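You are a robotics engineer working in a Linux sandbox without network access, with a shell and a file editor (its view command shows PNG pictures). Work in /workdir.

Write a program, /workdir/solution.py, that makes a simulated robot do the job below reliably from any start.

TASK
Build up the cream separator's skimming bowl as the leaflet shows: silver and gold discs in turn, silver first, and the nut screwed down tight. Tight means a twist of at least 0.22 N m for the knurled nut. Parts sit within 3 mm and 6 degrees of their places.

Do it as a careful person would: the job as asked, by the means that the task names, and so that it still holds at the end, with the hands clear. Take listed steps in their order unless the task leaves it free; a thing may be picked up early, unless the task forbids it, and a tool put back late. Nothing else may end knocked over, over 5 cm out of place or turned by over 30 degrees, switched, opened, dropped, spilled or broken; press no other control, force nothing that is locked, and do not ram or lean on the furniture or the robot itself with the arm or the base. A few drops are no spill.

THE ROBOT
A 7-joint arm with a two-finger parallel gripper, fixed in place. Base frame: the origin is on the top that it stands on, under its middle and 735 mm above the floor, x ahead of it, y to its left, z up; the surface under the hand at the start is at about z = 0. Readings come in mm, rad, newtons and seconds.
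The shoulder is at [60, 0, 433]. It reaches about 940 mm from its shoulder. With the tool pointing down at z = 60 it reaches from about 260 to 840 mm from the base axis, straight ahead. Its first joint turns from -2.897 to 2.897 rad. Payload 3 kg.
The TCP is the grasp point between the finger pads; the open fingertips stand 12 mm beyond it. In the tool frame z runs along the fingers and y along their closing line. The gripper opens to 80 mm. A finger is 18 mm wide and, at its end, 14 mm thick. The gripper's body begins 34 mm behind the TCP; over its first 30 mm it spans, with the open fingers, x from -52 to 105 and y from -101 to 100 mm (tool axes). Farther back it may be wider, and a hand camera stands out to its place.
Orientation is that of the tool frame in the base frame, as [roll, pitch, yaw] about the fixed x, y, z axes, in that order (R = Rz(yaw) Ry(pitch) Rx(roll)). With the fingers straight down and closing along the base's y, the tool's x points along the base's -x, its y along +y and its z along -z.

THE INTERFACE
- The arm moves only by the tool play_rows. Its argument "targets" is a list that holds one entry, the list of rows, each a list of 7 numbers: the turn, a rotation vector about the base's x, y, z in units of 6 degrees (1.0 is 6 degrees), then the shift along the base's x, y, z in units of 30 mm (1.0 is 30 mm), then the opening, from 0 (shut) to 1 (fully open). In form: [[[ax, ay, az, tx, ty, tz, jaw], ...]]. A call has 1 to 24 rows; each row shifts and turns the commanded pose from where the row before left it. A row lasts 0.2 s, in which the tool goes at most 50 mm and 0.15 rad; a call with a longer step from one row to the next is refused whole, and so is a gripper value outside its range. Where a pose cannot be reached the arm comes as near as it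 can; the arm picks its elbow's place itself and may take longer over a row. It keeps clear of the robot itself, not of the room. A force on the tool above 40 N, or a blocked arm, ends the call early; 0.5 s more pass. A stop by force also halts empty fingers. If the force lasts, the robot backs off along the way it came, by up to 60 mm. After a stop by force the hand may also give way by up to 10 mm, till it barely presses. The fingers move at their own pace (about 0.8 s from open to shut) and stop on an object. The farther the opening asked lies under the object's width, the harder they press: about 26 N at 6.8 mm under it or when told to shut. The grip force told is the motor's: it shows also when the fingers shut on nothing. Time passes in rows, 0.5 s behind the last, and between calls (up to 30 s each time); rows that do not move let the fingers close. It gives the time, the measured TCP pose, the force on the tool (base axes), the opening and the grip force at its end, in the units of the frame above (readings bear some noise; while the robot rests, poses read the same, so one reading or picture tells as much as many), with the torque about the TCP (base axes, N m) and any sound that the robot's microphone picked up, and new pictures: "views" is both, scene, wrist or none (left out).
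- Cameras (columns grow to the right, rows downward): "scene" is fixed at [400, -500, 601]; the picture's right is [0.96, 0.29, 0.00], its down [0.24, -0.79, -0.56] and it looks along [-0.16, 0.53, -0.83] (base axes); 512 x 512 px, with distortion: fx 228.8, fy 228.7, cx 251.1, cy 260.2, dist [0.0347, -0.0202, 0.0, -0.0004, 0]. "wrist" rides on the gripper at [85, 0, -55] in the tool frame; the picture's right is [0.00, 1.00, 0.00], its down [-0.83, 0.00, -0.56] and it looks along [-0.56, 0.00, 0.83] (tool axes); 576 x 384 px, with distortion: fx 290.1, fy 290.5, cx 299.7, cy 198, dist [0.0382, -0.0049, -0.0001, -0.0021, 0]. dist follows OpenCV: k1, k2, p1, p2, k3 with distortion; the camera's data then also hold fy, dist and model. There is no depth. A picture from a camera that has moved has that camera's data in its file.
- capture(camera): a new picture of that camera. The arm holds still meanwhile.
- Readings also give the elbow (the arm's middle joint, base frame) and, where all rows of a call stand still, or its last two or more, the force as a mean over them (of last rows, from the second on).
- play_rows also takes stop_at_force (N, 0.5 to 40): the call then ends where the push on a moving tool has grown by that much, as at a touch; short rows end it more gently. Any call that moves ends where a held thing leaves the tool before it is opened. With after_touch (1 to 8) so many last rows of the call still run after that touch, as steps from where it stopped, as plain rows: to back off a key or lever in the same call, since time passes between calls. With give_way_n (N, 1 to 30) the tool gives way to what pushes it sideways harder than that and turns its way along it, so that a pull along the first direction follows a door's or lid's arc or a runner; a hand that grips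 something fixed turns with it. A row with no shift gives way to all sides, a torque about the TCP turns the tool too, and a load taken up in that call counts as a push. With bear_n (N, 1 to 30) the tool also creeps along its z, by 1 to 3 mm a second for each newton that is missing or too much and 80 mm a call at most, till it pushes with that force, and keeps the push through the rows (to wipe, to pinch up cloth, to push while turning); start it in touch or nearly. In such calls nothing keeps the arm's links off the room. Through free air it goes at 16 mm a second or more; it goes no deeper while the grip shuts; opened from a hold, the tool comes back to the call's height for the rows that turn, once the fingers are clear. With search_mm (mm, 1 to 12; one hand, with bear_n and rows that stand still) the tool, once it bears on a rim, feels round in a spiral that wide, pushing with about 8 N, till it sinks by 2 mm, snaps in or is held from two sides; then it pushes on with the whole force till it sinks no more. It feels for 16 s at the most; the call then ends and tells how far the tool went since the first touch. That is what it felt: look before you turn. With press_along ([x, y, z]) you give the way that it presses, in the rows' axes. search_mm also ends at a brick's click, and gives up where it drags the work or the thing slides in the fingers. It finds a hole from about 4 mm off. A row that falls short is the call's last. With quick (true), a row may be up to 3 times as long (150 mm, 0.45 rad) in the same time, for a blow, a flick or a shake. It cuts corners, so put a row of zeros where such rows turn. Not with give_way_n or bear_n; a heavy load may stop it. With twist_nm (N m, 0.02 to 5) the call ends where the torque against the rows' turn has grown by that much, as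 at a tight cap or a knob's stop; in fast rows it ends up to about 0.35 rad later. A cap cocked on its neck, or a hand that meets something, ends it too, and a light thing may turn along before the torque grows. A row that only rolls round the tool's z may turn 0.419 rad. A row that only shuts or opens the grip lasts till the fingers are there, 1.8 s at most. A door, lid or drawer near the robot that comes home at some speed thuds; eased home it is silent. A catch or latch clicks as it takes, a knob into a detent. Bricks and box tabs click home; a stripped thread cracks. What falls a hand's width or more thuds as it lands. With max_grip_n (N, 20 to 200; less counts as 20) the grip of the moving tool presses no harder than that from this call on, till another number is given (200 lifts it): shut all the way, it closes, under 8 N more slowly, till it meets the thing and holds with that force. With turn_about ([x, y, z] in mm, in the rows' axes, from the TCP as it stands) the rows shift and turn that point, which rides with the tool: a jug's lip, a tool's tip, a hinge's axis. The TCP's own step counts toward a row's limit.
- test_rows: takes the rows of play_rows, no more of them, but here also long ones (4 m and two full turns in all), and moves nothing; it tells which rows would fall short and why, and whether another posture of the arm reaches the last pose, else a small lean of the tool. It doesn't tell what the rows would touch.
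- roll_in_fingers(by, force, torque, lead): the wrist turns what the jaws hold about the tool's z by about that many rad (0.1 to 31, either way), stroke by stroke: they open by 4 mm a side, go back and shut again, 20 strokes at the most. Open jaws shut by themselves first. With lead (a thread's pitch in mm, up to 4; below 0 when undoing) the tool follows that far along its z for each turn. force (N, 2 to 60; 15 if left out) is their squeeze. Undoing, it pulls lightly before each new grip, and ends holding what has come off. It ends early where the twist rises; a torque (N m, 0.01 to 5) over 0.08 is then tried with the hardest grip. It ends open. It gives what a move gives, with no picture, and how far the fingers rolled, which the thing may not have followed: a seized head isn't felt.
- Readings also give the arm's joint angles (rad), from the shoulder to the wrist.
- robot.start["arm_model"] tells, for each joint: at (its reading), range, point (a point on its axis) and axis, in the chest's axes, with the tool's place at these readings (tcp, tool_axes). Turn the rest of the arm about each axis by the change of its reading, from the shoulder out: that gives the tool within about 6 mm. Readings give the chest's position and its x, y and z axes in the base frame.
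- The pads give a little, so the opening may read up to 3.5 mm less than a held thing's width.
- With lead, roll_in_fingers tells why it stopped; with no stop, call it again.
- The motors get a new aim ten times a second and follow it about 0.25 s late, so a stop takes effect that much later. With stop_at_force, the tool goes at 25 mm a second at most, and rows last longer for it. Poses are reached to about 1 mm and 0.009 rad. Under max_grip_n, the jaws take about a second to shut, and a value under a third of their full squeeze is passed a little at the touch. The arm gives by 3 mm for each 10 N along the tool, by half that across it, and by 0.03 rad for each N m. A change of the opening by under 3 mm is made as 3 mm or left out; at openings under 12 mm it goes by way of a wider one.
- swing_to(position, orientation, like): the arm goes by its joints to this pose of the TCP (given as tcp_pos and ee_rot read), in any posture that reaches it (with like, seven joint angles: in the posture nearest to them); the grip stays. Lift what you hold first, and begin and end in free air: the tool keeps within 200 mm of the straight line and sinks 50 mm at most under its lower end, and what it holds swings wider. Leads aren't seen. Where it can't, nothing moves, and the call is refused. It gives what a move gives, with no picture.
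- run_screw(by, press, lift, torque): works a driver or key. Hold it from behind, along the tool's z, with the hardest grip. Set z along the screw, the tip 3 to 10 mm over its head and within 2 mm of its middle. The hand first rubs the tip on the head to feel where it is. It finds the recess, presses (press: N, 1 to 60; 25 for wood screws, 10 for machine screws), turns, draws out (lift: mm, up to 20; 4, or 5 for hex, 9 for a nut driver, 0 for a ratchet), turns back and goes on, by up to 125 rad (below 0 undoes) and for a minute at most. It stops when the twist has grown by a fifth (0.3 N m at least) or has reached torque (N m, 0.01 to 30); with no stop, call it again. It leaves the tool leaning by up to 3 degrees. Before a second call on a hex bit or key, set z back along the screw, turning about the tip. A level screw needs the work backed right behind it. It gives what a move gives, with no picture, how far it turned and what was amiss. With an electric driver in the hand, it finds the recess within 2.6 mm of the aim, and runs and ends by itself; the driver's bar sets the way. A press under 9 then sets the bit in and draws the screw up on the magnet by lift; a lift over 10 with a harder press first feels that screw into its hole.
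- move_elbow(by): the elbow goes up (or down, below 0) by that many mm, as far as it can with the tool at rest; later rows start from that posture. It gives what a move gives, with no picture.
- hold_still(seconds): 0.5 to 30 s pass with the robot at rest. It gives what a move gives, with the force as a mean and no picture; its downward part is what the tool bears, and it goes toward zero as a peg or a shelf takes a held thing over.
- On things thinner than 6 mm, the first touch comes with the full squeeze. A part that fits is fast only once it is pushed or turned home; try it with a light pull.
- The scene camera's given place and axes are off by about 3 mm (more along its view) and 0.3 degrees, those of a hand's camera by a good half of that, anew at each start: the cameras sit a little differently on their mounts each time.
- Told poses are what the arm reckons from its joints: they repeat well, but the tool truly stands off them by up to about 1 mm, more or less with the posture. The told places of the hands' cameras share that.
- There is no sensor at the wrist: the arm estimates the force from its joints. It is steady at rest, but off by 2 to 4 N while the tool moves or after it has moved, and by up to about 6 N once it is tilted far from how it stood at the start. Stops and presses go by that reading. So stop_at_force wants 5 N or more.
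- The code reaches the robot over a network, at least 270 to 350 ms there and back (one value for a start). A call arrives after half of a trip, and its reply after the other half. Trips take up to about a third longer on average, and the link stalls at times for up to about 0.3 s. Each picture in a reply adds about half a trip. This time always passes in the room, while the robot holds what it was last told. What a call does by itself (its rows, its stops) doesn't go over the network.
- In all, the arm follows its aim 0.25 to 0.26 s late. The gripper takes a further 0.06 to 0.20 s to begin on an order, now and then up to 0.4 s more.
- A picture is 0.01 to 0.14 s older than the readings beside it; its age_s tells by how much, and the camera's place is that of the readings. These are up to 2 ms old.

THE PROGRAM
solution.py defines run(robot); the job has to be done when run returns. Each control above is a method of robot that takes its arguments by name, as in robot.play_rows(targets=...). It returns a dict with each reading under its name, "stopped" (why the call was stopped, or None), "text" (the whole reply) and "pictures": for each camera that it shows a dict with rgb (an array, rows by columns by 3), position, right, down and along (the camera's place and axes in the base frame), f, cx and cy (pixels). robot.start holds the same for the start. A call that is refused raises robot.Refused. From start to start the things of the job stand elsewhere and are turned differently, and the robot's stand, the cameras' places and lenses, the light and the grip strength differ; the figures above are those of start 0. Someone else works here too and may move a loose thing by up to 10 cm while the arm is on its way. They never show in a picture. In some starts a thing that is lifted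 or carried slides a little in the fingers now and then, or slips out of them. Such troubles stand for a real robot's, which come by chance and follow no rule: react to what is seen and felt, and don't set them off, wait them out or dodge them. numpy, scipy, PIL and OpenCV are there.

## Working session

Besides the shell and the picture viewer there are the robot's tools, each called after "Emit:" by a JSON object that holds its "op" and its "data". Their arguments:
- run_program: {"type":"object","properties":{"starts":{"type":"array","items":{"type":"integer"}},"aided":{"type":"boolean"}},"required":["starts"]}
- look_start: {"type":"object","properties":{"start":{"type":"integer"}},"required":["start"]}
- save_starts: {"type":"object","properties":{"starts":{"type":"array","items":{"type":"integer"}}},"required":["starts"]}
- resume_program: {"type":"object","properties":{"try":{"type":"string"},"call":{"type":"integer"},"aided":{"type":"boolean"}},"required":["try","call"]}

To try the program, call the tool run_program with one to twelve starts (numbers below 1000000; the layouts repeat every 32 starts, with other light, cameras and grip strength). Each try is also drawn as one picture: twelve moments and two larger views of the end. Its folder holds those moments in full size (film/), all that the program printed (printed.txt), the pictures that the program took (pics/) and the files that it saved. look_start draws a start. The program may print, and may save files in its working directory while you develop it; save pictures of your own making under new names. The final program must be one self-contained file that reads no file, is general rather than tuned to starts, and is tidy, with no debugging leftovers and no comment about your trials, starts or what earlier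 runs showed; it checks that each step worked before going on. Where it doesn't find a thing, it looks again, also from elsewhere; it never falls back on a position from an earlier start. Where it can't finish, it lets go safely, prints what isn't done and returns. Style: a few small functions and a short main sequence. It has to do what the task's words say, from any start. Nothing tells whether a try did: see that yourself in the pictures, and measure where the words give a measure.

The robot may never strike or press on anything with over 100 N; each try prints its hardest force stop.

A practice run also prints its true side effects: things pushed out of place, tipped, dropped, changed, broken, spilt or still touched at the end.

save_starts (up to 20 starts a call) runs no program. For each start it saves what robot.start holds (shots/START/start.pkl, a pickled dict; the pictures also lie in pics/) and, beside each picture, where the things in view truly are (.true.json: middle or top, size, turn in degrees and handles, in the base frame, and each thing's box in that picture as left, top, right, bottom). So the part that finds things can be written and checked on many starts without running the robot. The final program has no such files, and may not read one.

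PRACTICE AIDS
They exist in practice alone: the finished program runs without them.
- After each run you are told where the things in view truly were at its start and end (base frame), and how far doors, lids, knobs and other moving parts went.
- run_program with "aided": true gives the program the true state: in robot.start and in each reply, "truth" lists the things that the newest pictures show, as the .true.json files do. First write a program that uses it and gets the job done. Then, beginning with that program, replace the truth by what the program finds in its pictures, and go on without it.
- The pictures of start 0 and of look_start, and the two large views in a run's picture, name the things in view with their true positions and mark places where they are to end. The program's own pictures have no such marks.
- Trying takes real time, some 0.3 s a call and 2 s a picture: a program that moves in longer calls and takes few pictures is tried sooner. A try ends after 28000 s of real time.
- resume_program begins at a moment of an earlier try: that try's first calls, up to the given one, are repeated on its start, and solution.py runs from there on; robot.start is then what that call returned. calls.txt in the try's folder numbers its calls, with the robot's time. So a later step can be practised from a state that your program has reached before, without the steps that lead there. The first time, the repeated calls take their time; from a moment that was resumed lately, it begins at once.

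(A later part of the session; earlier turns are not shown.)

```bash
cd /workdir; cat src/b_vision.py src/c_arm.py
```

```text
# ---------------------------------------------------------------- seeing

TABLE, BLUE, WOOD, PAPER, OTHER = 1, 2, 3, 4, 5


def direction(degrees):
    angle = np.radians(degrees)
    return np.stack([np.cos(angle), np.sin(angle), np.zeros_like(angle)], -1)


def plane_grid(centre, half, step):
    """Points of a level square round `centre`."""
    offsets = np.arange(-half, half + step / 2, step)
    x, y = np.meshgrid(offsets, offsets)
    return np.stack([x, y, 0 * x], -1) + centre


def balanced(rgb):
    """The picture with its exposure and colour cast evened out on the green table."""
    r, g, b = np.moveaxis(rgb, -1, 0)
    green = rgb[(g > 1.22 * r) & (b > 0.95 * r) & (b < 1.15 * g) & (g > 25)]
    return rgb * np.float32([68, 102, 88] / np.median(green, 0)) if len(green) > 2000 else rgb


class View:
    """A picture that tells what it shows at points of the room."""

    def __init__(self, picture, mount_error=np.zeros(6)):
        self.picture, self.rgb = picture, balanced(picture["rgb"].astype(np.float32))
        told = np.array([picture[key] for key in ("right", "down", "along")], float)
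        self.position = picture["position"] + mount_error[:3] @ told
        self.axes = Rot.from_rotvec(mount_error[3:] @ told).apply(told)
        r, g, b = np.moveaxis(cv2.blur(self.rgb, (2, 2), anchor=(0, 0)) + 3, -1, 0)
        self.labels = np.select(
            [(b > 1.3 * g) & (b > 1.6 * r), (g > 1.25 * r) & (g > b), (r > 1.08 * g) & (g > 1.17 * b),
             (r > 95) & (np.abs(r - b) < 0.25 * r)], [BLUE, TABLE, WOOD, PAPER], OTHER).astype(np.uint8)

    def to_camera(self, points):
        return (points - self.position) @ self.axes.T

    def to_room(self, points):
        return points @ self.axes + self.position

    def pixels(self, points):
        camera = self.picture
        x, y, depth = np.moveaxis(self.to_camera(points), -1, 0)
        x, y = x / np.maximum(depth, 1), y / np.maximum(depth, 1)
        k1, k2, p1, p2, k3 = camera["dist"]
        r2 = x * x + y * y
        gain = 1 + r2 * (k1 + r2 * (k2 + r2 * k3))
        u = camera["f"] * (x * gain + 2 * p1 * x * y + p2 * (r2 + 2 * x * x)) + camera["cx"]
        v = camera["fy"] * (y * gain + 2 * p2 * x * y + p1 * (r2 + 2 * y * y)) + camera["cy"]
        return np.float32(np.where((depth < 10) | (r2 > 3), -9, [u, v]))

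    def colours(self, points):
        """Colours at a table of points, NaN outside the picture."""
        return cv2.remap(self.rgb, *self.pixels(points), cv2.INTER_LINEAR, borderValue=(np.nan,) * 3)

    def surfaces(self, points):
        """Surface labels at a table of points, 0 outside the picture."""
        return cv2.remap(self.labels, *self.pixels(points), cv2.INTER_NEAREST)


def shade(rgb, colour):
    """How strongly a colour shows, as one value."""
    r, g, b = np.moveaxis(rgb, -1, 0)
    if colour == "white":
        return np.minimum(r, b)
    return rgb @ np.float32({"yellow": (0.5, 0.5, -0.6), "red": (1, 0, 0), "rubber": (2, -2, 0)}[colour])


def has_colour(rgb, colour):
    r, g, b = np.moveaxis(rgb + 5, -1, 0)
    red = (g < 0.88 * r) & (b > 0.75 * g)
    return red if colour in ("red", "rubber") else ~red & (r > 0.75 * g) & ((b < 0.75 * g) == (colour == "yellow"))


@dataclass
class Ring:
    centre: np.ndarray  # at the height that was assumed
    seen: float         # share of its two edges that was found
    swell: float        # how much larger than expected it looks
    alike: bool         # right in colour and size

    def is_whole(self):
        return self.alike and self.seen > 0.7

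    def misfit(self, swell=0.15):
        return ((self.swell - swell) / 0.25) ** 2 - 8 * self.seen


def fit_ring(view, kind, guess):
    """Fits the two edges of a level ring that lies within a few mm of the guess."""
    centre, spokes, slide = np.array(guess, float), direction(np.arange(0, 360, 7.5)), np.arange(-3.5, 3.51, 0.1)
    pixel = np.linalg.norm(centre - view.position) / view.picture["f"]
    design = np.c_[np.tile(spokes[:, :2], (2, 1)), np.repeat(np.eye(2), len(spokes), 0)]
    play = 0.15 + 0.3 * pixel + np.repeat([0, 0.5 if kind in (HOOD, NUT) else 0], len(spokes))
    for reach in (3, 2, 1.5):
        points = centre + spokes[:, None] * np.add.outer(kind.ring, slide)[:, None, :, None]
        values = shade(view.colours(points.reshape(-1, len(slide), 3)), kind.colour)
        slope = np.nan_to_num(gaussian_filter1d(values, 5 * pixel, axis=1, order=1, mode="nearest")) * 10 * pixel
        slope[len(spokes):] *= -1
        slope[:, np.abs(slide) > reach] = -99
        edge = slide[slope.argmax(1)]
        sharp = (slope.max(1) > 3) & (np.abs(edge) < reach - 0.15)
        miss = np.zeros(len(edge))
        for _ in range(8):
            weighted = design.T * sharp / (play * (1 + miss ** 2)) ** 2
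            fit = np.linalg.solve(weighted @ design + np.eye(4), weighted @ edge)
            miss = (edge - design @ fit) / play
        centre[:2] += fit[:2]
    coloured = has_colour(view.colours(centre + spokes[None] * np.mean(kind.ring)), kind.colour).mean() > 0.5
    sized = abs(fit[2:].mean()) < 0.4 + 0.03 * kind.ring[1] and np.abs(fit[2:]).max() < 1.35
    seen = (sharp & (np.abs(miss) < 1)).reshape(2, -1).mean(1)
    return Ring(centre, seen.mean(), np.average(fit[2:], weights=seen ** 2 + 1e-6), coloured and sized)


def follow_ring(view, kind, guess, rises, swell=0.15):
    """The ring, though partly hidden, that lies at the guess or has moved from there by one of the rises."""
    def misfit(ring):
        return ring.misfit(swell) + np.sum(((ring.centre - guess) / [1.2, 1.2, 10]) ** 2)

    rings = [fit_ring(view, kind, guess + rise * UP) for rise in rises]
    return min((ring for ring in rings if ring.alike and ring.seen > 0.2), key=misfit, default=None)


def find_rings(view, kind, middle, half, step=1.25):
    """The whole rings of that kind in a level square, the best first."""
    grid = plane_grid(middle, half, step)
    values = np.nan_to_num(shade(view.colours(grid), kind.colour))
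    radius = np.linalg.norm(plane_grid(0, step * int((kind.ring[1] + 4) / step), step), axis=-1)
    ring = np.clip(np.minimum(radius - kind.ring[0], kind.ring[1] - radius) / step + 0.5, 0, 1)
    inside, outside = np.abs(radius - kind.ring[0] + 2) < 1.5, np.abs(radius - kind.ring[1] - 2) < 1.5
    score = np.minimum(*(cv2.filter2D(values, -1, ring / ring.sum() - band / band.sum()) for band in (inside, outside)))
    peaks = (score == maximum_filter(score, 9)) & (score > 5)
    rings = [fit_ring(view, kind, guess) for guess in grid[peaks][np.argsort(-score[peaks])[:25]]]
    return sorted((ring for ring in rings if ring.is_whole()), key=Ring.misfit)


def fit_mount(views, centres):
    """The bowl's place and the hand camera's error (shift, turn) that explain where the gasket was seen."""
    rows, values = [np.c_[np.zeros((7, 2)), np.diag(1 / np.array([1.7, 1.7, 2.5, 0.003, 0.003, 0.003, 0.7]))]], [np.zeros(7)]
    for view, centre in zip(views, centres):
        ray = centre - view.position
        effects = np.vstack([view.axes, np.cross(view.axes, ray), UP])
        noise = 0.1 + np.linalg.norm(ray) / 1500
        rows.append(np.c_[np.eye(2), -np.c_[np.eye(2), -ray[:2] / ray[2]] @ effects.T] / noise)
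        values.append(centre[:2] / noise)
    fit = np.linalg.lstsq(np.vstack(rows), np.concatenate(values), rcond=None)[0]
    log('calibrated', len(views), fit[:5], np.degrees(fit[5:8]), fit[8], 'rms', (np.vstack(rows) @ fit - np.concatenate(values))[7:].std())  # dev
    return fit[:2], fit[2:8]


def match(views, pattern, poses):
    """The pose (x, y, degrees) at which the views agree best with rows of (along, across, z, surface)."""
    along, across, z, surface = np.array(pattern, float).T[..., None]
    for spread in (8, 3, 0):
        x, y, turn = np.array(poses).T[..., None, None]
        points = np.concatenate([x, y, 0 * x], -1) + along * direction(turn[..., 0]) + across * direction(turn[..., 0] - 90) + z * UP
        labels = np.array([view.surfaces(points) for view in views])
        score = (2.0 * (labels == surface.T) - (labels > 0)).mean(2).sum(0)
        best = poses[score.argmax()]
        poses = best + np.random.default_rng(0).normal(size=(1000, 3)) * [spread, spread, spread / 4]
    return best, score.max()


def find_row(views):
    """The bowl's blue holder and the way in which a wooden board lies on either side of it."""
    grid = plane_grid([200, 0, 15], 800, 12)
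    blue = cv2.blur(np.float32(np.any([view.surfaces(grid) == BLUE for view in views], 0)), (9, 9))
    middles = grid[blue > 0.15][:, :2]
    pattern = [(a, c, 15, BLUE) for a in (-50, -42, 42, 50) for c in (-36, -24, 24, 36)]
    pattern += [(s * BOARD_DISTANCE + a, c, BOARD_TOP, WOOD) for s in (-1, 1) for d in (-62, -30, 30, 62) for a, c in ((d, 0), (0, d))]
    pattern += [(s * a, c, 0, TABLE) for s in (-1, 1) for a, c in ((85, 0), (0, 65), (250, 90), (250, -90))]
    fits = [match(views, pattern, [(x, y, turn) for x, y in middles[i:i + 500] for turn in range(0, 180, 4)])
            for i in range(0, len(middles), 500)]
    return max(fits, key=lambda fit: fit[1], default=(None, 0))


def find_leaflet(views, bowl, row_turn):
    """The middle of the leaflet's lower edge, and its turn; it faces the row."""
    pattern = [(a, s * d, max(s * d, 0) * 2, PAPER if s > 0 else TABLE) for a in range(-200, 201, 40) for s in (-1, 1) for d in (3, 12)]
    pattern += [(e * (210 - s * d), z / 2, z, PAPER if s > 0 else TABLE)
                for e in (-1, 1) for z in (15, 60, 105, 150) for s in (-1, 1) for d in (4, 18)]
    poses = [(*(bowl + a * direction(turn) + c * direction(turn - 90))[:2], turn + skew)
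             for turn in (row_turn, row_turn + 180) for a in range(-200, 201, 16)
             for c in range(90, 271, 9) for skew in range(-16, 17, 4)]
    return match(views, pattern, poses)


def find_wall(views, bowl, outward):
    """How far from the bowl the table is seen to reach on the leaflet's side."""
    reach, along = np.meshgrid(np.arange(250, 700, 5), np.arange(-650, 651, 10))
    points = bowl + reach[..., None] * outward + along[..., None] * np.cross(UP, outward)
    table = np.max([(view.surfaces(points) == TABLE).mean(0) for view in views], 0)
    return reach[0, np.argmax(np.r_[table[1:], 0] < 0.04)]


def find_tin(views, bowl):
    """The middle of the blue tin that stands apart from the work, if it is seen."""
    grid = plane_grid(bowl + 50 * UP, 800, 10)
    labels = np.array([view.surfaces(grid) for view in views])
    blue = (labels == BLUE).any(0) & ~(labels == TABLE).any(0) & (np.linalg.norm(grid - bowl, axis=-1) > 450)
    density = cv2.blur(np.float32(blue), (9, 9))
    return grid.reshape(-1, 3)[density.argmax()] if density.max() > 0.3 else None


# ---------------------------------------------------------------- the arm

def orientation(heading, tilt):
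    """Tool axes with the hand camera on the side `heading`, raised by `tilt` (degrees)."""
    angles = np.stack(np.broadcast_arrays(heading, -np.asarray(tilt), 180.0), -1)
    return Rot.from_euler("ZYX", angles, degrees=True).as_matrix()


class Kinematics:
    """The arm's geometry; every method takes a whole batch of postures or poses."""

    # Balls that cover the forearm: from the wrist along the 5th and the 6th joint's axis, and radius.
    FOREARM = np.array([(0, 0, 66), (0, 40, 62), (0, 80, 60), (-60, 85, 45), (-120, 70, 45), (-180, 40, 55),
                        (-240, 0, 68), (-320, 0, 75), (-385, 0, 75)], float)

    def __init__(self, start):
        model, chest = start["arm_model"], np.array(start["chest position"])
        self.home, self.limits = np.array(model["at"]), np.array(model["range"])
        self.points, self.tcp = np.array(model["point"]) + chest, np.array(model["tcp"]) + chest
        self.axes = np.array(model["axis"]) / np.linalg.norm(model["axis"], axis=1, keepdims=True)
        self.tool = Rot.from_matrix(np.array(model["tool_axes"]).T).as_matrix()
        self.base = self.points[0] * [1, 1, 0]

    def forward(self, joints):
        """TCP, tool axes, and the point and axis of every joint."""
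        turn, shift, points, axes = np.tile(np.eye(3), (len(joints), 1, 1)), np.zeros((len(joints), 3)), [], []
        for point, axis, angle in zip(self.points, self.axes, (joints - self.home).T):
            points.append(turn @ point + shift)
            axes.append(turn @ axis)
            turn = turn @ Rot.from_rotvec(angle[:, None] * axis).as_matrix()
            shift = points[-1] - turn @ point
        return turn @ self.tcp + shift, turn @ self.tool, np.stack(points, 1), np.stack(axes, 1)

    def balls(self, joints, outline):
        """Centres and radii of the balls that cover the hand and the forearm."""
        tcp, tool, points, axes = self.forward(joints)
        hand = tcp[:, None] + outline[:, :3] @ tool.transpose(0, 2, 1)
        forearm = points[:, 5:6] + self.FOREARM[:, :2] @ axes[:, 4:6]
        return np.concatenate([hand, forearm], 1), np.r_[outline[:, 3], self.FOREARM[:, 2]]

    def inverse(self, tcp, tool, joints=None):
        """Elbow-up postures, and how far each is from the joints' limits (-1: out of reach)."""
        if joints is None:
            wrist = tcp - 200 * tool[:, :, 2] - self.base
            joints = np.tile([0, 0.4, 0, 1.9, 0, 0.8, 0], (len(tcp), 1))
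            joints[:, 0] = np.arctan2(wrist[:, 1], wrist[:, 0])
            roll, middle = joints[:, 0] - np.arctan2(-tool[:, 0, 1], tool[:, 1, 1]), self.limits[6].mean()
            joints[:, 6] = (roll - middle + np.pi) % (2 * np.pi) + middle - np.pi
        for _ in range(30):
            at, tool_at, points, axes = self.forward(joints)
            error = np.hstack([(tcp - at) / 300, Rot.from_matrix(tool @ tool_at.transpose(0, 2, 1)).as_rotvec()])
            jacobian = np.concatenate([np.cross(axes, at[:, None] - points) / 300, axes], 2)
            jacobian[:, 2] = 0
            step = np.linalg.solve(jacobian @ jacobian.transpose(0, 2, 1) + 1e-4 * np.eye(7), jacobian @ error[..., None])[..., 0]
            step *= np.minimum(1, 0.35 / (np.abs(step).max(1, keepdims=True) + 1e-9))
            joints = np.clip(joints + step, *self.limits.T)
            joints[:, 3] = np.maximum(joints[:, 3], 0.5)
        spare = np.minimum(joints - self.limits[:, 0], self.limits[:, 1] - joints).min(1)
        return joints, np.where(np.linalg.norm(error, axis=1) < 1e-3, spare, -1.0)


class Arm:
    """Sends orders to the robot, and keeps its latest readings and the pose that it aims at."""

    def __init__(self, robot):
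        self.robot, self.model = robot, Kinematics(robot.start)
        self.opening, self.mount_error, self.held = 80, np.zeros(6), None
        self.note(robot.start)

    def note(self, reply, aim=None):
        """Takes in a reply and tells whether the call ran to its end."""
        self.reply, self.tcp, self.joints = reply, np.array(reply["tcp_pos"]), np.array(reply["joint angles"])
        self.tool, self.width = Rot.from_euler("xyz", reply["ee_rot"]).as_matrix(), reply["grip_width"]
        reached = aim and not reply["stopped"] and np.linalg.norm(aim[0] - self.tcp) < 4
        self.aim = aim if reached else (self.tcp, self.tool)
        log_reply(self, aim)  # dev
        if self.held and self.width < self.held.width - 8:
            kind, self.held = self.held.kind, None
            log('SLIPPED', kind.name, reply)  # dev
            self.grip(kind.opening)
            raise Slipped
        return not reply["stopped"]

    def move(self, tcp, tool=None, step=30, **options):
        """Goes in a straight line, and tells whether it got there."""
        start, turn = self.aim[0], Rot.from_matrix(np.eye(3) if tool is None else tool @ self.aim[1].T)
        count = int(np.ceil(max(1, np.linalg.norm(tcp - start) / step, turn.magnitude() / 0.12)))
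        row = np.r_[turn.as_rotvec(degrees=True) / 6 / count, (tcp - start) / 30 / count, self.opening / 80].tolist()
        for first in range(0, count, 24):
            rows = [row] * min(24, count - first)
            aim = self.aim[0] + (tcp - start) * len(rows) / count, (turn ** (len(rows) / count)).as_matrix() @ self.aim[1]
            if not self.note(self.robot.play_rows(targets=[rows], **options), aim):
                return False
        return True

    def rise_to(self, z):
        if z > self.tcp[2] + 2:
            self.move(np.r_[self.aim[0][:2], z], step=15)

    def ease_to(self, tcp):
        """Goes down slowly, the last bit very slowly, stops at a light touch and tells whether it is there."""
        way = self.aim[0] - tcp
        if way[2] < 10 or self.move(tcp + way * 8 / way[2], step=5, stop_at_force=8):
            self.move(tcp, step=1.4, stop_at_force=8)
        return self.tcp[2] < tcp[2] + 3

    def feel_in(self):
        """Bears down lightly and circles till the held part finds its way on."""
        rows = [[0] * 6 + [self.opening / 80]] * 3
        self.note(self.robot.play_rows(targets=[rows], bear_n=8, search_mm=4, press_along=[0, 0, -1]))

    def grip(self, opening):
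        if opening != self.opening:
            self.opening = opening
            self.move(self.aim[0])

    def screw(self, twist, pitch):
        """Rolls what is between the fingers for a while, and tells whether it has come to resist with that twist."""
        self.note(self.robot.roll_in_fingers(by=31, force=15, torque=twist, lead=pitch))
        self.opening = self.width
        return "rose to the torque" in (self.reply["stopped"] or "")

    def swing(self, joints):
        """Goes to a posture, and tells whether it got there."""
        tcp, tool = (value[0] for value in self.model.forward(joints[None])[:2])
        angles = Rot.from_matrix(tool).as_euler("xyz")
        try:
            reply = self.robot.swing_to(position=tcp.tolist(), orientation=angles.tolist(), like=joints.tolist())
        except self.robot.Refused:
            log('REFUSED', tcp, joints, 'from', self.joints)  # dev
            return False
        return self.note(reply, (tcp, tool))

    def look(self):
        self.move(self.aim[0], views="wrist")
        return View(self.reply["pictures"]["wrist"], self.mount_error)

    def outline(self, opening=None):
        """Balls (x, y, z, radius) in tool axes that cover the hand, the wrist and what is held."""
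        half = (max(self.width, self.opening) if opening is None else opening) / 2
        balls = [(x, s * (half + 7), z, 7) for s in (-1, 1) for x in (-3, 3) for z in (6, -2)]
        balls += [(0, s * (half + y), z, 11) for s in (-1, 1) for y, z in ((12, -14), (17, -28))]
        balls += [(x, y, -44, 10) for x in (-11, 11) for y in range(-91, 92, 14)]
        balls += [(0, y, -72, 26) for y in range(-78, 79, 26)]
        balls += [(-43, y, z, 11) for y in (-7, 7) for z in (-54, -75)] + [(88, 0, -66, 22), (55, 0, -88, 12)]
        balls += [(0, 0, -115, 45), (0, 0, -160, 52), (0, 0, -205, 58), (0, 0, -245, 52)]
        return np.array(balls + (self.held.outline() if self.held and opening is None else []), float)
```

```bash
cd /workdir; cat src/d_bench.py
```

```text
# ---------------------------------------------------------------- the bench

HEADINGS = np.arange(0, 360, 7.5)
HOVER, CLEAR = 95, 170
LOOK_CLOSE = (0, 0, CLEAR), (15, -20, CLEAR)
LOOK_DOWN = (25, 54, 300), (10, 50, 310), (40, 50, 290), (55, 110, 270)


def apart(a, b):
    """Level distance between places."""
    return np.linalg.norm(np.asarray(a)[..., :2] - b[:2], axis=-1)


@dataclass(eq=False)
class Part:
    kind: Kind
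    top: np.ndarray

    @property
    def foot(self):
        return self.top - self.kind.height * UP

    def cylinders(self):
        """Upright cylinders (x, y, radius, top) that cover it."""
        x, y, foot = self.foot
        return [(x, y, radius, foot + z) for (radius, _), (_, z) in zip(self.kind.profile, self.kind.profile[1:])]


@dataclass
class Held:
    kind: Kind
    grip: tuple
    width: float
    origin: np.ndarray = None   # where its foot stood
    top: np.ndarray = None      # middle of its ring, in camera axes
    ring: Ring = None           # as the camera saw it in the shut fingers, in camera axes

    def outline(self):
        tilt, ahead, height = self.grip
        rims = [(radius - 7) * direction(np.arange(0, 360, 36.0)) + [ahead, 0, z - height] for radius, z in self.kind.profile]
        return [(*point, 7) for point in np.vstack(rims) @ orientation(0, tilt)]


@dataclass
class Plan:
    cost: float
    grip: tuple
    tcp: np.ndarray
    tool: np.ndarray
    above: np.ndarray   # posture from which the hand goes straight down to the pose


def block(middle, turn, half_length, half_width, low, high):
    """An upright block as rows (outward normal, offset)."""
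    normals = np.vstack([direction(turn + np.array([0.0, 180, 90, 270])), UP, -UP])
    return np.c_[normals, normals @ [*middle[:2], 0] + [half_length, half_length, half_width, half_width, high, -low]]


def depth_outside(points, planes):
    return (points @ planes[:, :3].T - planes[:, 3]).max(-1)


class Bench:
    """Where everything stands, and how the arm gets about between it."""

    def __init__(self, arm, views, todo):
        self.arm, self.parts, self.todo = arm, [], todo
        self.posts = [(*arm.model.base[:2], 80, 520), (-170, 172, 30, 1200)]
        self.dead_ends, self.misses = [], []    # postures that did not work, places where a pick failed
        self.map_fixtures(views)

    def map_fixtures(self, views):
        (x, y, self.turn), _ = find_row(views)
        self.bowl, row = np.array([x, y, 0]), direction(self.turn)
        outward = np.cross(row, UP) * np.sign(np.cross(row, UP) @ (self.map_leaflet(views) - self.bowl))
        wall = np.array([[*-outward, -(outward @ self.bowl + find_wall(views, self.bowl, outward) - 30)]])
        self.boards = [block(self.bowl + side * BOARD_DISTANCE * row, self.turn, 76, 76, -1, 7) for side in (-1, 1)]
        robot_plate, holder = block([-30, 42], 0, 176, 175, 65, 100), block(self.bowl, self.turn, 66, 50, 0, 22)
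        self.solids = [wall, robot_plate, holder, *self.boards]
        tin = find_tin(views, self.bowl)
        if tin is not None:
            self.solids.append(block(tin, self.turn, 80, 80, 0, 140))
        log('fixtures', self.bowl, self.turn, self.leaflet_pose, wall, tin)  # dev

    def map_leaflet(self, views):
        """Notes the room that the leaflet takes up, and gives the middle of its lower edge."""
        (x, y, turn), _ = find_leaflet(views, self.bowl, self.turn)
        self.leaflet_pose = x, y, turn; log('leaflet', x, y, turn)  # dev
        edge, face = np.array([x, y, 0]), 0.89 * direction(turn + 90) + 0.45 * UP
        self.leaflet = np.vstack([block(edge + 96 * direction(turn - 90), turn, 212, 98, 0, 268), [*face, face @ edge]])
        return edge

    def may_stand(self, point, foot):
        """Whether a part seen there may be taken for standing with its foot at that height."""
        on_board = any(depth_outside(point * [1, 1, 0], board) < 0 for board in self.boards)
        misses = sum(apart(point, place) < 8 for place in self.misses)
        return on_board == (foot > 0) and apart(point, self.bowl) > 45 and misses < 2

    def is_on_spindle(self, point):
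        return apart(point, self.bowl) < 4

    def is_drawing(self, view, point):
        return depth_outside(np.linspace(view.position, point, 100), self.leaflet).min() < 0

    def obstacles(self):
        """Upright cylinders (x, y, radius, top) round the robot, the pegs, the bowl and the parts."""
        posts = self.posts + [(*self.bowl[:2], 41, BOWL_RIM), (*self.bowl[:2], 11, SPINDLE_TOP)]
        return np.array(posts + [cylinder for part in self.parts for cylinder in part.cylinders()])

    def clearance(self, points, posts):
        """How far points are from all that stands on the table."""
        side = np.linalg.norm(points[..., None, :2] - posts[:, :2], axis=-1) - posts[:, 2]
        over = points[..., None, 2] - posts[:, 3]
        gap = np.where((side > 0) & (over > 0), np.hypot(side, over), np.maximum(side, over)).min(-1)
        return np.min([gap] + [depth_outside(points, planes) for planes in (self.leaflet, *self.solids)], 0)

    def gaps(self, joints, outline, posts):
        """How near the arm comes to anything, for each posture."""
        centres, radii = self.arm.model.balls(joints, outline)
        return (np.minimum(self.clearance(centres, posts), centres[..., 2] + 6) - radii).min(1)

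    def free_spots(self):
        """A few roomy places round the bowl, those in easy reach first."""
        spots, chosen = np.vstack([self.bowl + radius * direction(HEADINGS) for radius in (140, 170, 200)]), []
        room = np.min([self.clearance(spots + z * UP, self.obstacles()) for z in (0, 80)], 0)
        for i in np.argsort(np.abs(apart(spots, self.arm.model.base) - 520) / 10 - np.minimum(room, 100)):
            if room[i] > 55 and all(apart(spots[i], other) > 100 for other in chosen):
                chosen.append(spots[i])
        return chosen[:3]

    def plan(self, foot, grips, opening=80, lift=0, wish=None, axes=np.eye(3)):
        """The best way to bring the hand down to a part with that foot and those axes.
        Earlier grips, the wished heading and level fingers count for more."""
        heading, choice = (a.ravel() for a in np.meshgrid(HEADINGS, np.arange(len(grips))))
        tilt, ahead, height = np.array(grips, float)[choice].T
        tcp = foot + (height[:, None] * UP - ahead[:, None] * direction(heading)) @ axes.T
        tool = axes @ orientation(heading, tilt)
        slant = tool[:, 2, 1]
        low, spare = self.arm.model.inverse(tcp, tool)
        high, spare_above = self.arm.model.inverse(tcp + lift * (UP - slant[:, None] * tool[:, :, 1]), tool, low)
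        spare, outline, posts = np.minimum(spare, spare_above), self.arm.outline(opening), self.obstacles()
        posts = posts[apart(posts, foot) > 15] if lift else posts
        gap = np.min([self.gaps(joints, outline, posts) for joints in (low, (low + high) / 2, high)], 0)
        cost = (0.4 * choice + (choice > 0) + 6 * np.abs(slant) - np.minimum(gap, 16) / 5 - 5 * np.minimum(spare, 0.3)
                - np.minimum(np.minimum(low, high)[:, 5], 0.4) + 0.1 * np.abs(high - self.arm.joints).sum(1))
        if wish is not None:
            cost += np.abs((heading - wish + 180) % 360 - 180) / 20
        for joints in self.dead_ends:
            cost += 3 * (np.abs(high - joints).max(1) < 0.25)
        cost[(spare < 0.02) | (gap < 2.5) | (np.abs(slant) > 0.65)] = np.inf
        best = cost.argmin()
        log('plan', foot, grips[choice[best]], 'h', heading[best], 'gap', gap[best], 'spare', spare[best], 'n', np.isfinite(cost).sum())  # dev
        return Plan(cost[best], grips[choice[best]], tcp[best], tool[best], high[best]) if cost[best] < np.inf else None

    def is_free(self, start, goal, outline, posts, margin):
        joints = np.linspace(start, goal, int(np.abs(goal - start).max() / 0.03) + 3)
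        z = self.arm.model.forward(joints)[0][:, 2]
        return z.min() > min(z[0], z[-1]) - 40 and self.gaps(joints, outline, posts).min() > margin

    def route(self, goal):
        """Postures that lead to the goal without touching anything, by as small a detour as will do."""
        start, outline, posts, random = self.arm.joints, self.arm.outline(), self.obstacles(), np.random.default_rng(0)
        margin = min(14, self.gaps(np.array([start, goal]), outline, posts).min() - 3)
        for size in np.linspace(0, 0.8, 600):
            count = random.integers(1, 3) if size else int(abs(goal[0] - start[0]) / 1.1)
            shares = np.sort(random.random(count)) if size else (np.arange(count) + 1) / (count + 1)
            detour = size * random.normal(size=7) * [0.3, 1, 0, 1, 0.3, 0.7, 0]
            stops = [np.clip(start + share * (goal - start) + detour, *(self.arm.model.limits + [0.05, -0.05]).T) for share in shares]
            legs = zip([start] + stops, stops + [goal])
            if all(abs(b[0] - a[0]) < 1.3 and self.is_free(a, b, outline, posts, margin) for a, b in legs):
                log('route', len(stops), 'size', size, 'margin', margin) if size or margin < 8 else 0  # dev
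                return stops + [goal]
        log('NO ROUTE', start, goal, margin)  # dev
        return []

    def travel(self, plan):
        """Goes to the pose above a plan's; where that fails, later plans keep away from it."""
        route = self.route(plan.above)
        arrived = bool(route) and all(self.arm.swing(joints) for joints in route)
        if not arrived:
            self.dead_ends.append(plan.above)
        return arrived

    def reach(self, *where, **how):
        """Plans and travels, by another plan if need be."""
        for _ in range(4):
            plan = self.plan(*where, **how)
            if not plan or self.travel(plan):
                return plan

    def look_at(self, point, grips=LOOK_DOWN, wish=None):
        return self.reach(point * [1, 1, 0], grips, wish=wish) and self.arm.look()
```

```bash
cd /workdir; cat src/e_task.py; cat src/z_dev.py
```

```text
# ---------------------------------------------------------------- getting to know the bench

def azimuth(arm, point):
    x, y = (point - arm.model.base)[:2]
    return np.degrees(np.arctan2(y, x))


def look_around(arm, point):
    """Pictures to the left, ahead and to the right, from high above a point."""
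    turn = azimuth(arm, point)
    reach = np.clip(apart(point, arm.model.base), 390, 560)
    tcp = np.tile(arm.model.base + reach * direction(turn) + 390 * UP, (3, 1))
    postures = arm.model.inverse(tcp, orientation(turn + np.array([280, 180, 80]), 0))[0]
    return [arm.look() for joints in postures if arm.swing(joints)]


def sightings(bench, view):
    """The parts still to be built in that a picture shows, the clearest first."""
    found = []
    for kind in dict(bench.todo):
        for foot in (0, PEG_SEAT if kind in DISCS else BOARD_TOP):
            for ring in find_rings(view, kind, [*view.position[:2], foot + kind.height], 1.2 * view.position[2]):
                upside_down = kind in DISCS and not foot and ring.swell < -0.25
                if bench.may_stand(ring.centre, foot) and not upside_down and not bench.is_drawing(view, ring.centre):
                    found.append((ring.misfit(), Part(kind, ring.centre)))
    parts = []
    for _, part in sorted(found, key=lambda pair: pair[0]):
        if all(np.linalg.norm(view.pixels(part.top) - view.pixels(other.top)) > 8 for other in parts):
            parts.append(part)
    return parts


def take_stock(bench, view):
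    """Notes the parts in a picture, forgets those whose place it shows bare, and tells whether any is new."""
    seen, known, patch = sightings(bench, view), bench.parts, plane_grid(0, 12, 4)
    log_stock(bench, seen)  # dev
    bench.parts = seen + [part for part in known if all(apart(part.top, other.top) > 30 for other in seen)
                          and (view.surfaces(part.top + patch) == TABLE).mean() < 0.9]
    return any(all(apart(part.top, other.top) > 8 for other in known) for part in seen)


def missing(bench):
    needed = Counter(kind for kind, _ in bench.todo) - Counter(part.kind for part in bench.parts)
    return list(needed)


def search(bench, first=()):
    """Looks from one place after another till every part is found."""
    along, across = direction(bench.turn), direction(bench.turn + 90)
    spots = [bench.bowl + a * along + c * across for a, c in
             ((0, 0), (-280, 0), (280, 0), (200, 190), (-200, 190), (-200, -190), (200, -190), (480, 0), (-480, 0))]
    for wish in (None, bench.turn, bench.turn + 180):
        views = []
        for spot in [*first, *spots]:
            if missing(bench) and (view := bench.look_at(spot, wish=wish)):
                views.append(view)
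                take_stock(bench, view)
                for kind in missing(bench):
                    stand_up(bench, kind, view)
        if views and missing(bench):
            bench.misses.clear()
            bench.map_leaflet(views)
    if missing(bench):
        raise Trouble(f"a {missing(bench)[0].name} is not to be found, or cannot be stood up")


def calibrate(bench, views):
    """Finds the bowl's axis and the hand camera's true place from the gasket, seen from all sides."""
    def gaskets(some):
        return [(view, ring.centre) for view in some for ring in find_rings(view, GASKET, bench.bowl + GASKET.height * UP, 80)[:1]]

    far, near = gaskets(views), []
    for turn, tilt in ((0, 0), (90, 45), (180, 0), (270, 45), (200, 45), (120, 0), (160, 30), (240, 15)):
        if len(near) < 4 and (view := bench.look_at(bench.bowl, [(tilt, 0, 165)], azimuth(bench.arm, bench.bowl) + turn)):
            views.append(view)
            near += gaskets([view])
    if len(near) < 3:
        raise Trouble("the bowl bottom is not to be seen")
    bench.bowl[:2], bench.arm.mount_error = fit_mount(*zip(*far, *near))


def survey(arm, todo):
    """Maps the fixtures, calibrates the hand camera and finds all parts."""
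    scene = [View(arm.robot.start["pictures"]["scene"])]
    arm.rise_to(390)
    views = [] if find_row(scene)[1] > 0.25 else look_around(arm, arm.tcp)
    holder, score = find_row(scene + views)
    if score < 0.25:
        raise Trouble("the bowl's holder is not to be found")
    views += look_around(arm, np.r_[holder[:2], 0])
    bench = Bench(arm, scene + views, todo)
    views += filter(None, [bench.look_at(bench.bowl + side * 270 * direction(bench.turn)) for side in (-1, 1)])
    bench.map_fixtures(scene + views)
    calibrate(bench, views)
    for view in views:
        take_stock(bench, View(view.picture, arm.mount_error))
    search(bench)
    for x, y, _ in (part.top for part in bench.parts if part.kind in DISCS and part.foot[2] > 5):
        bench.posts += [(x, y, 10, 47), (x, y, 14.5, 36)]
    log('stock', [(p.kind.name[:4], p.top[:2]) for p in bench.parts])  # dev
    return bench


# ---------------------------------------------------------------- handling one part

def placing(bench, kind, grip, seat):
    """Arguments of the plan that brings a part to its seat. A disc is let go a little
    above it, because the fingertips reach below its rim."""
    foot = max(seat + 12.5 - min(grip[2], 10), BOWL_RIM + 18 - grip[2]) if kind in DISCS else seat
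    return bench.bowl + foot * UP, [grip], kind.opening, SPINDLE_TOP + 20 - foot


def choose_part(bench, kind, seat):
    """The part of that kind that is easiest to get at, in a grip that also works at the bowl."""
    grips = [grip for grip in kind.grips if bench.plan(*placing(bench, kind, grip, seat))]
    parts, options = [part for part in bench.parts if part.kind is kind], []
    for part in [part for part in parts if bench.is_on_spindle(part.top)] or parts:
        suited = [grip for grip in grips if kind not in DISCS or (grip[2] > 12) == (part.foot[2] < 5)]
        if suited and (plan := bench.plan(part.foot, suited, kind.opening, HOVER)):
            options.append((part, plan))
    return min(options, key=lambda option: option[1].cost, default=(parts[0], None))


def see_closely(bench, view, part):
    """Takes a part off the list and gives it as a near picture shows it, if that shows it standing there."""
    ring = fit_ring(view, part.kind, part.top)
    log('again', part.kind.name, part.top, ring.centre, ring.seen, ring.swell, ring.alike, truth_near(bench.arm, ring.centre))  # dev
    bench.parts = [other for other in bench.parts if apart(other.top, part.top) > 8]
    if ring.is_whole() or ring.alike and bench.is_on_spindle(part.top):
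        return Part(part.kind, ring.centre)


def grasp(arm, part, grip):
    """Shuts the fingers if the part is between them, and notes how they hold it."""
    if not follow_ring(arm.look(), part.kind, part.top, [0]):
        log('NOT THERE', truth_near(arm, part.top))  # dev
        return
    arm.grip(0)
    view = arm.look()
    ring = follow_ring(view, part.kind, part.top, [0])
    log('grasp', arm.width, ring and (ring.centre - part.top, ring.seen, ring.swell), truth_near(arm, part.top))  # dev
    if ring and abs(arm.width - part.kind.width) < 3:
        closing_line = arm.tool[:, 1]
        top = part.top + closing_line * (closing_line @ (ring.centre - part.top))
        arm.held = Held(part.kind, grip, arm.width, part.foot, view.to_camera(top), replace(ring, centre=view.to_camera(ring.centre)))
    else:
        arm.grip(part.kind.opening)


def pick_up(bench, kind, seat):
    """Lifts a part of that kind, and tells whether that worked."""
    arm = bench.arm
    planned, plan = choose_part(bench, kind, seat)
    if not plan:
        bench.parts.remove(planned)
        turn_over(bench, kind, Fallen(planned.foot + kind.handle[1] * UP, 0, 0))
        return False
    arm.grip(kind.opening)
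    if not bench.travel(plan) or take_stock(bench, view := arm.look()):
        return False
    part = see_closely(bench, view, planned)
    if part and arm.ease_to(plan.tcp + part.top - planned.top):
        grasp(arm, part, plan.grip)
    if not arm.held:
        bench.dead_ends.append(plan.above)
        bench.misses.append(planned.top)
    arm.rise_to(plan.tcp[2] + HOVER)
    return bool(arm.held)


def held_foot(arm):
    """Where the held part's foot is now; it may have slid in the fingers."""
    view, held = arm.look(), arm.held
    before = view.to_room(held.ring.centre)
    ring = follow_ring(view, held.kind, before, np.arange(-14, 2), held.ring.swell)
    slide = ring.centre - before if ring else np.zeros(3)
    log('in hand', slide, ring and (ring.seen, ring.swell - held.ring.swell), 'err', truth_error(arm, view.to_room(held.top) + slide))  # dev
    return view.to_room(held.top) + slide - held.kind.height * UP


def lower(arm, foot):
    """Lowers the held part from above till its foot is at that place, and tells whether it got there."""
    kind, (_, _, height) = arm.held.kind, arm.held.grip
    lowest, play = (foot[2] + height, 4) if kind in DISCS else (0, 2.3)
    goal = arm.aim[0] + foot - held_foot(arm) - 3 * UP
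    arm.move(np.r_[goal[:2], arm.aim[0][2]])
    arm.ease_to(np.r_[goal[:2], max(goal[2], lowest)])
    if held_foot(arm)[2] < foot[2] + play:
        return True
    log('STUCK', kind.name, arm.reply)  # dev
    arm.feel_in()
    return held_foot(arm)[2] < foot[2] + play


def set_down(bench, foot, grips, opening, lift):
    """Carries the held part to a place and lets go of it there, if it goes all the way down."""
    arm = bench.arm
    for _ in range(2):
        plan = bench.reach(foot, grips, opening, lift)
        if plan and lower(arm, foot):
            arm.held = None
            arm.grip(opening - 3)
            arm.rise_to(CLEAR)
            return True
        arm.rise_to(foot[2] + grips[0][2] + lift)
    return False


def bring(bench, kind, seat):
    """Takes a part to its seat, or back to its place if it will not go on, and tells whether it went on."""
    arm = bench.arm
    with suppress(Slipped):
        if pick_up(bench, kind, seat):
            if set_down(bench, *placing(bench, kind, arm.held.grip, seat)):
                return True
            if not set_down(bench, arm.held.origin, [arm.held.grip], kind.opening, HOVER):
                raise Trouble(f"the {kind.name} goes neither on nor back")
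    arm.rise_to(CLEAR)
    take_stock(bench, arm.look())
    log('LANDED', [(t['centre'], t['tilt'], t['foot_top_z']) for t in arm.truth if kind.name in t['name']])  # dev
    return False


def height_over(bench, kind, seat, play):
    """How far above its seat a part is on the spindle, if it is there. What seems amiss is looked at from other sides."""
    guess, rises, found = bench.bowl + (seat + kind.height) * UP, np.arange(0, SPINDLE_TOP + 4 - seat, 1.5), []
    for turn in (None, 110, 250):
        view = bench.look_at(bench.bowl, LOOK_CLOSE, turn and azimuth(bench.arm, bench.bowl) + turn)
        ring = view and follow_ring(view, kind, guess, rises)
        log('on spindle', kind.name, ring and (ring.centre - guess, ring.seen, ring.swell), truth_near(bench.arm, guess))  # dev
        if ring and ring.seen > 0.3 and bench.is_on_spindle(ring.centre):
            if ring.centre[2] - guess[2] < play:
                return ring.centre[2] - guess[2]
            if ring.seen > 0.45:
                found.append(ring.centre[2] - guess[2])
    return min(found, default=np.inf)


# ---------------------------------------------------------------- a part that has fallen over

@dataclass
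class Fallen:
    middle: np.ndarray  # of its handle
    lean: float
    heading: float      # the way in which its top points
    fit: float = 1      # 1 where the pictures agree entirely


def leaning(heading, lean):
    return Rot.from_euler("ZY", [heading, lean], degrees=True).as_matrix()


def handle_height(kind, lean):
    """How high the middle of the handle is when the part leans that far on the table."""
    (radius, z), angle = np.array(kind.profile).T, np.radians(lean)
    return np.max(radius * np.sin(angle) + (kind.handle[1] - z) * np.cos(angle))


def handle_grip(tilt, height, upright=False):
    """The grip that has a handle at that height near the fingertips, which may touch the table under an upright part."""
    sin, cos = np.sin(np.radians(tilt)), np.cos(np.radians(tilt))
    return tilt, 8 * sin, max(height + 8 * cos, 12 * cos + 9 * abs(sin) - 1 if upright else -np.inf)


def evidence(bench, view, kind, grid, step):
    """For each point of a level grid, how far the picture speaks for a stray part of that kind."""
    rays, posts, labels = grid - view.position, bench.obstacles(), view.surfaces(grid)
    taken = np.any([bench.clearance(view.position + rays * (z - view.position[2]) / rays[..., 2:], posts) < 5
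                    for z in (2, 12, 24, 38, 55, 75, 100, 125)], 0)
    shown = (labels > 0) & ~taken & (view.pixels(grid)[1] < 0.73 * len(view.rgb))    # the fingers show below
    table, around = shown & (labels == TABLE), (150 // step, 150 // step)
    on_table = cv2.blur(np.float32(table), around) > 0.5 * cv2.blur(np.float32(shown), around)
    return np.float32(np.where(table, -0.6, shown & on_table & has_colour(view.colours(grid), kind.colour)))


def silhouette(view, kind, middle, lean, heading, step):
    """What a leaning part covers of a level grid through its handle."""
    circles = np.array([radius * direction(HEADINGS) + (z - kind.handle[1]) * UP for radius, z in kind.profile])
    sight, half = middle - view.position, 100 // step
    rays = sight + circles @ leaning(heading, lean).T
    cells, mask = (rays * sight[2] / rays[..., 2:] - sight)[..., :2] / step + half, np.zeros((2 * half + 1,) * 2, np.float32)
    for pair in zip(cells, cells[1:]):
        cv2.fillConvexPoly(mask, cv2.convexHull(np.int32(np.vstack(pair).round())), 1)
    return mask / sight[2] ** 2


def find_fallen(bench, views, kind, near, half, step):
    """The pose on the table whose silhouettes explain most of what the pictures show near a place."""
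    found = []
    for lean in (0, *kind.falls):
        middle = np.r_[near[:2], handle_height(kind, lean)]
        grid = plane_grid(middle, half, step)
        maps = [evidence(bench, view, kind, grid, step) for view in views]
        for heading in np.arange(0, 360 if lean % 180 else 1, 4 * step):
            masks = [silhouette(view, kind, middle, lean, heading, step) for view in views]
            score = sum(cv2.filter2D(values, -1, mask, borderType=cv2.BORDER_CONSTANT) for values, mask in zip(maps, masks))
            found.append((score.max(), Fallen(grid.reshape(-1, 3)[score.argmax()], lean, heading, score.max() / np.sum(masks))))
    return max(found, key=lambda pair: pair[0])[1]


def ways_to_turn(bench, kind, fallen, opening):
    """Yields a plan to take a fallen part, and where and in which pose to put it down, the most upright first.
    One that the hand cannot bring upright at once is laid on its side, or only brought into the open."""
    axes, takes = leaning(fallen.heading, fallen.lean), []
    for side, tilt in ((1, -30), (-1, 45), (1, -37.5), (-1, 55), (1, -15), (-1, 30), (-1, 15), (1, 0), (1, 20)):
        grip = handle_grip(tilt + side * fallen.lean, kind.handle[1], not fallen.lean)
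        if take := bench.plan(fallen.middle - kind.handle[1] * axes[:, 2], [grip], opening, HOVER, axes=axes):
            takes.append((take, side))
    takes.sort(key=lambda pair: pair[0].cost)
    leans = [lean for lean in (0, *kind.rights, *kind.falls) if lean <= fallen.lean]
    for lean, spot, (take, side) in product(leans, bench.free_spots(), takes):
        drop = 25 if kind in DISCS and lean in kind.rights else 0
        put = handle_grip(take.grip[0] - side * lean, handle_height(kind, lean) + drop, not lean)
        if abs(put[0] - 25) < 65 and bench.plan(spot, [put], opening, HOVER):
            log('WAY', kind.name, fallen.lean, '->', lean, 'tilts', take.grip[0] - side * fallen.lean, put[0], 'slant', take.tool[2, 1], spot)  # dev
            yield take, spot, put


def turn_over(bench, kind, fallen):
    """Tries to put a fallen part on a free spot, as near to upright as the hand can turn it. False if it is out of reach."""
    arm, opening = bench.arm, min(80, kind.handle[0] + 18)
    arm.grip(opening)
    take, spot, put = next((way for way in ways_to_turn(bench, kind, fallen, opening) if bench.travel(way[0])), [None] * 3)
    if not take:
        return False
    above = arm.aim[0]
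    if arm.ease_to(take.tcp):
        arm.grip(0)
    log('TAKEN', arm.reply, take.tcp)  # dev
    if not 10 < arm.width < opening - 4:
        bench.dead_ends.append(take.above)
        arm.grip(opening)
        return arm.move(above, step=15)
    arm.held = Held(kind, take.grip, arm.width)
    arm.move(above, step=15)
    if not (plan := bench.reach(spot, [put], opening, HOVER) or bench.travel(take) and take):
        raise Trouble(f"the fallen {kind.name} cannot be put down")
    arm.ease_to(plan.tcp)
    log('PUT', arm.reply, plan.tcp)  # dev
    arm.held = None
    arm.grip(opening)
    return arm.move(arm.aim[0] + 20 * (UP - arm.tool[:, 2]), step=5)


def stand_up(bench, kind, view):
    """Stands a part of that kind on its foot again, if the picture shows one that has fallen over."""
    fallen = find_fallen(bench, [view], kind, view.position, 360, 4)
    log('CANDIDATE', kind.name, fallen.middle, fallen.lean, fallen.heading, fallen.fit)  # dev
    place = fallen.middle
    for _ in range(5 if fallen.fit > 0.25 else 0):
        wishes = azimuth(bench.arm, place) + np.array([70, 180, 290])
        views = [view for wish in wishes if (view := bench.look_at(place, LOOK_CLOSE + LOOK_DOWN, wish))]
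        for view in views:
            take_stock(bench, view)
        if not views or kind not in missing(bench):
            return
        fallen = find_fallen(bench, views, kind, find_fallen(bench, views, kind, place, 140, 3).middle, 90, 1)
        log('FALLEN', kind.name, fallen.middle, fallen.lean, fallen.heading, fallen.fit, truth_near(bench.arm, fallen.middle))  # dev
        with suppress(Slipped):
            if fallen.fit < 0.3 or not (turn_over(bench, kind, fallen) or turn_over(bench, kind, replace(fallen, lean=0))):
                return
        place = bench.arm.tcp
        bench.arm.rise_to(CLEAR)


# ---------------------------------------------------------------- the job

def build_in(bench, kind, seat, play=7):
    """Sees one part to its seat, taking it up anew if it is moved, slips or sticks on the way."""
    for _ in range(10):
        search(bench, [bench.arm.tcp])
        brought = bring(bench, kind, seat)
        if brought or missing(bench) and apart(bench.arm.tcp, bench.bowl) < 40:
            height = height_over(bench, kind, seat, play)
            if height < play or brought and height == np.inf:
                bench.posts += Part(kind, bench.bowl + (seat + kind.height) * UP).cylinders()
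                return
            if height < np.inf:
                bench.parts.append(Part(kind, bench.bowl + (seat + height + kind.height) * UP))
    raise Trouble(f"the {kind.name} could not be brought to its seat")


def tighten(bench, play=4):
    """Turns the nut till it resists with the twist asked for and is seen to be down on the hood."""
    arm, height = bench.arm, STACK[-1][1] - NUT_SEAT
    for _ in range(3):
        arm.grip(NUT.opening)
        plan = bench.reach(bench.bowl + (NUT_SEAT + height) * UP, NUT.grips[:1], NUT.opening, 24)
        resists = plan and arm.ease_to(plan.tcp) and any(arm.screw(TWIST, PITCH) for _ in range(4))
        arm.rise_to(CLEAR)
        height = height_over(bench, NUT, NUT_SEAT, play)
        if resists and height < play:
            return
        if height == np.inf:
            break
    raise Trouble("the nut could not be screwed down tight")


def withdraw(arm):
    """Sets down anything that is still held, and lifts the hand clear."""
    if arm.held:
        kind, arm.held = arm.held.kind, None
        arm.ease_to(arm.tcp * [1, 1, 0])
        arm.grip(kind.opening)
    arm.rise_to(260)


def run(robot):
    arm, todo = Arm(robot), list(STACK)
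    try:
        bench = survey(arm, todo)
        while todo:
            build_in(bench, *todo[0])
            todo.pop(0)
        tighten(bench)
        print("The bowl is built up and its nut is tight.")
    except (Trouble, robot.Refused) as trouble:
        print(f"Stopped: {trouble}. Not done:", ", ".join([kind.name for kind, _ in todo] + ["tightening"]))
    withdraw(arm)
    finish_log(arm)  # dev


_LOG = open('log.txt', 'w')
_T = [0, 0]
def _fmt(x):
    if isinstance(x, dict):
        _T[0] = x['t']
        extra = [l for l in x['text'].split('\n') if l.split(':')[0] not in ('t','tcp_pos','ee_rot','contact_force','torque','grip_width','finger_force','joint angles','elbow','chest position','chest axes',"joints allow a turn about the tool's z of",'truth','pictures','mean force','stopped','stops so far')]
        return f"at {x['tcp_pos']} F{x['contact_force']} w{x['grip_width']} {(x['stopped'] or '').split('; the commanded')[0]} {[l for l in extra if l != x['stopped']] or ''}"
    if isinstance(x, np.ndarray): return str(np.round(x.astype(float), 2).tolist()).replace(', ', ' ')
    if isinstance(x, (float, np.floating)): return f'{x:.2f}'
    if isinstance(x, (list, tuple)): return '(' + ' '.join(map(_fmt, x)) + ')'
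    return str(x)
def log(*a):
    line = ' '.join(map(_fmt, a)); print(f'{_T[0]:.0f}', line, file=_LOG, flush=True)
def _near(arm, p):
    c = [(np.linalg.norm(np.r_[t['centre'][:2], t['foot_top_z'][1]] - p), i) for i, t in enumerate(getattr(arm, 'truth', []))]
    return arm.truth[min(c)[1]] if c and min(c)[0] < 60 else None
def truth_near(arm, p):
    t = _near(arm, p)
    return t and (t['name'], t['centre'], t['tilt'], t['foot_top_z'])
def truth_error(arm, p):
    t = _near(arm, p)
    return t and (p - np.array(t['centre']) - UP * arm.held.kind.height / 2, t['tilt'])
def log_reply(arm, aim):
    r = arm.reply
    if r.get('pictures'): arm.truth = r.get('truth') or []
    log('.', r, arm.joints)
def log_stock(bench, seen):
    for p in seen:
        if not any(o.kind is p.kind and apart(o.top, p.top) < 10 for o in bench.parts): log('new', p.kind.name, p.top)
def finish_log(arm):
    print('end t', _T[0])
```

```bash
cd /workdir; ls runs | tail -15; awk '$1>=238 && $1<=275' runs/033_start22/log.txt | cut -c1-260
```

```text
032_start31
032_start5
032_start9
033_start10
033_start11
033_start12
033_start13
033_start14
033_start22
033_start26
033_start27
033_start3
033_start5
033_start6
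033_start7
238 . at [279.3, 136.0, 31.6] F[1.1, 0.6, 0.8] w57.4   [0.42 0.68 0.03 2.48 0.3 0.76 0.01]
239 . at [279.3, 136.0, 31.6] F[1.2, 0.5, 0.7] w57.4   [0.42 0.68 0.03 2.48 0.3 0.76 0.01]
239 grasp 57.40 ([-0.09 0.72 0.0] 0.80 0.18) (gold disc (275.00 136.00 36.00) 0 (26.00 46.00))
242 . at [279.1, 135.9, 127.6] F[0.1, 0.2, -1.9] w57.4   [0.42 0.36 0.01 2.61 0.26 0.95 0.07]
242 plan [229.21 430.17 54.05] (45 5 5) h 165.00 gap 16.95 spare 0.78 n 42
242 route 1 size 0.02 margin 12.97
244 . at [262.2, 405.4, 157.0] F[1.1, 0.3, -1.0] w57.4   [0.88 0.45 0.03 2.29 0.85 0.95 0.42]
245 . at [234.1, 428.8, 149.3] F[2.6, 0.2, -1.6] w57.4   [0.94 0.49 0.03 2.26 0.92 0.96 0.46]
246 . at [234.1, 428.6, 149.3] F[2.1, 0.8, -1.4] w57.4   [0.94 0.49 0.03 2.26 0.92 0.96 0.46]
246 in hand [-0.02 -0.03 0.0] (0.86 0.05) err ([-1.19 0.39 0.55] 0)
247 . at [234.1, 428.6, 149.2] F[2.2, 0.7, -1.4] w57.4   [0.94 0.49 0.03 2.26 0.92 0.96 0.46]
251 . at [234.5, 428.2, 67.7] F[1.0, 1.3, 2.2] w57.4   [0.92 0.71 0.07 2.16 0.98 0.87 0.36]
254 . at [234.5, 428.4, 59.9] F[2.4, 0.0, -1.2] w57.4 stopped in row 6: the force on the tool passed its limit at 40 N (the readings are from after the stop)  [0.92 0.73 0.07 2.15 0.98 0.86 0.35]
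255 . at [234.5, 428.4, 59.8] F[2.4, 0.1, -1.2] w57.4   [0.92 0.73 0.07 2.15 0.98 0.86 0.35]
255 in hand [0.03 -0.06 0.0] (0.54 0.02) err ([-0.94 -0.02 0.15] 0)
256 . at [234.5, 428.4, 59.8] F[2.3, 0.1, -1.1] w69.6   [0.92 0.73 0.07 2.15 0.98 0.86 0.35]
258 . at [234.1, 428.1, 170.5] F[-0.3, 0.6, -3.3] w69.6   [0.91 0.43 0.06 2.28 0.9 0.98 0.5]
258 plan [229.21 430.17 0.0] (0 0 170) h 217.50 gap 46.88 spare 0.52 n 86
261 . at [229.0, 430.8, 169.6] F[2.5, -1.6, 0.3] w69.6   [1.23 0.29 -0.03 2.52 0.02 0.33 0.52]
262 . at [229.2, 430.5, 169.5] F[2.4, -1.6, 0.3] w69.6   [1.23 0.29 -0.03 2.52 0.03 0.33 0.52]
262 on spindle gold disc ([-0.38 -0.04 1.5] 0.59 0.20) (gold disc (230.00 430.00 57.00) 0 (47.00 67.00))
262 plan [229.21 430.17 57.9] (45 5 5) h 150.00 gap 17.12 spare 0.69 n 42
262 plan [229.21 430.17 58.9] (37.50 8 4) h 157.50 gap 21.19 spare 0.70 n 42
262 plan [229.21 430.17 55.9] (37.50 9 7) h 157.50 gap 20.43 spare 0.69 n 42
262 plan [229.21 430.17 57.9] (30 14 5) h 180.00 gap 27.20 spare 0.77 n 42
262 plan [229.21 430.17 52.9] (45 5 14) h 150.00 gap 19.29 spare 0.68 n 42
262 plan [229.21 430.17 52.9] (52.50 4 13.50) h 172.50 gap 19.64 spare 0.88 n 42
262 plan [183.75 725.41 26.0] (45 5 5) h 7.50 gap 10.64 spare 0.47 n 48
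262 plan [273.96 725.51 26.0] (45 5 5) h 120.00 gap 10.64 spare 0.52 n 30
264 . at [229.2, 430.5, 169.4] F[2.4, -1.7, 0.3] w72.4   [1.23 0.29 -0.03 2.52 0.03 0.33 0.52]
267 . at [276.4, 721.4, 125.6] F[-0.4, -1.1, 0.3] w72.4   [1.2 0.97 0.03 1.48 1.35 0.57 1.11]
268 . at [276.8, 721.2, 125.9] F[-0.3, -1.2, -0.2] w72.4   [1.2 0.97 0.03 1.48 1.35 0.57 1.1]
268 again silver disc [273.96 725.51 46.0] [274.27 725.19 46.0] 0.98 0.13 True (silver disc (275.00 725.00 36.00) 0 (26.00 46.00))
273 . at [276.8, 721.0, 39.5] F[1.1, -0.4, 1.9] w72.4   [1.18 1.19 0.07 1.31 1.38 0.54 1.03]
275 . at [276.5, 721.2, 31.5] F[-0.9, -0.4, -0.6] w72.4   [1.18 1.21 0.08 1.29 1.38 0.54 1.02]
```

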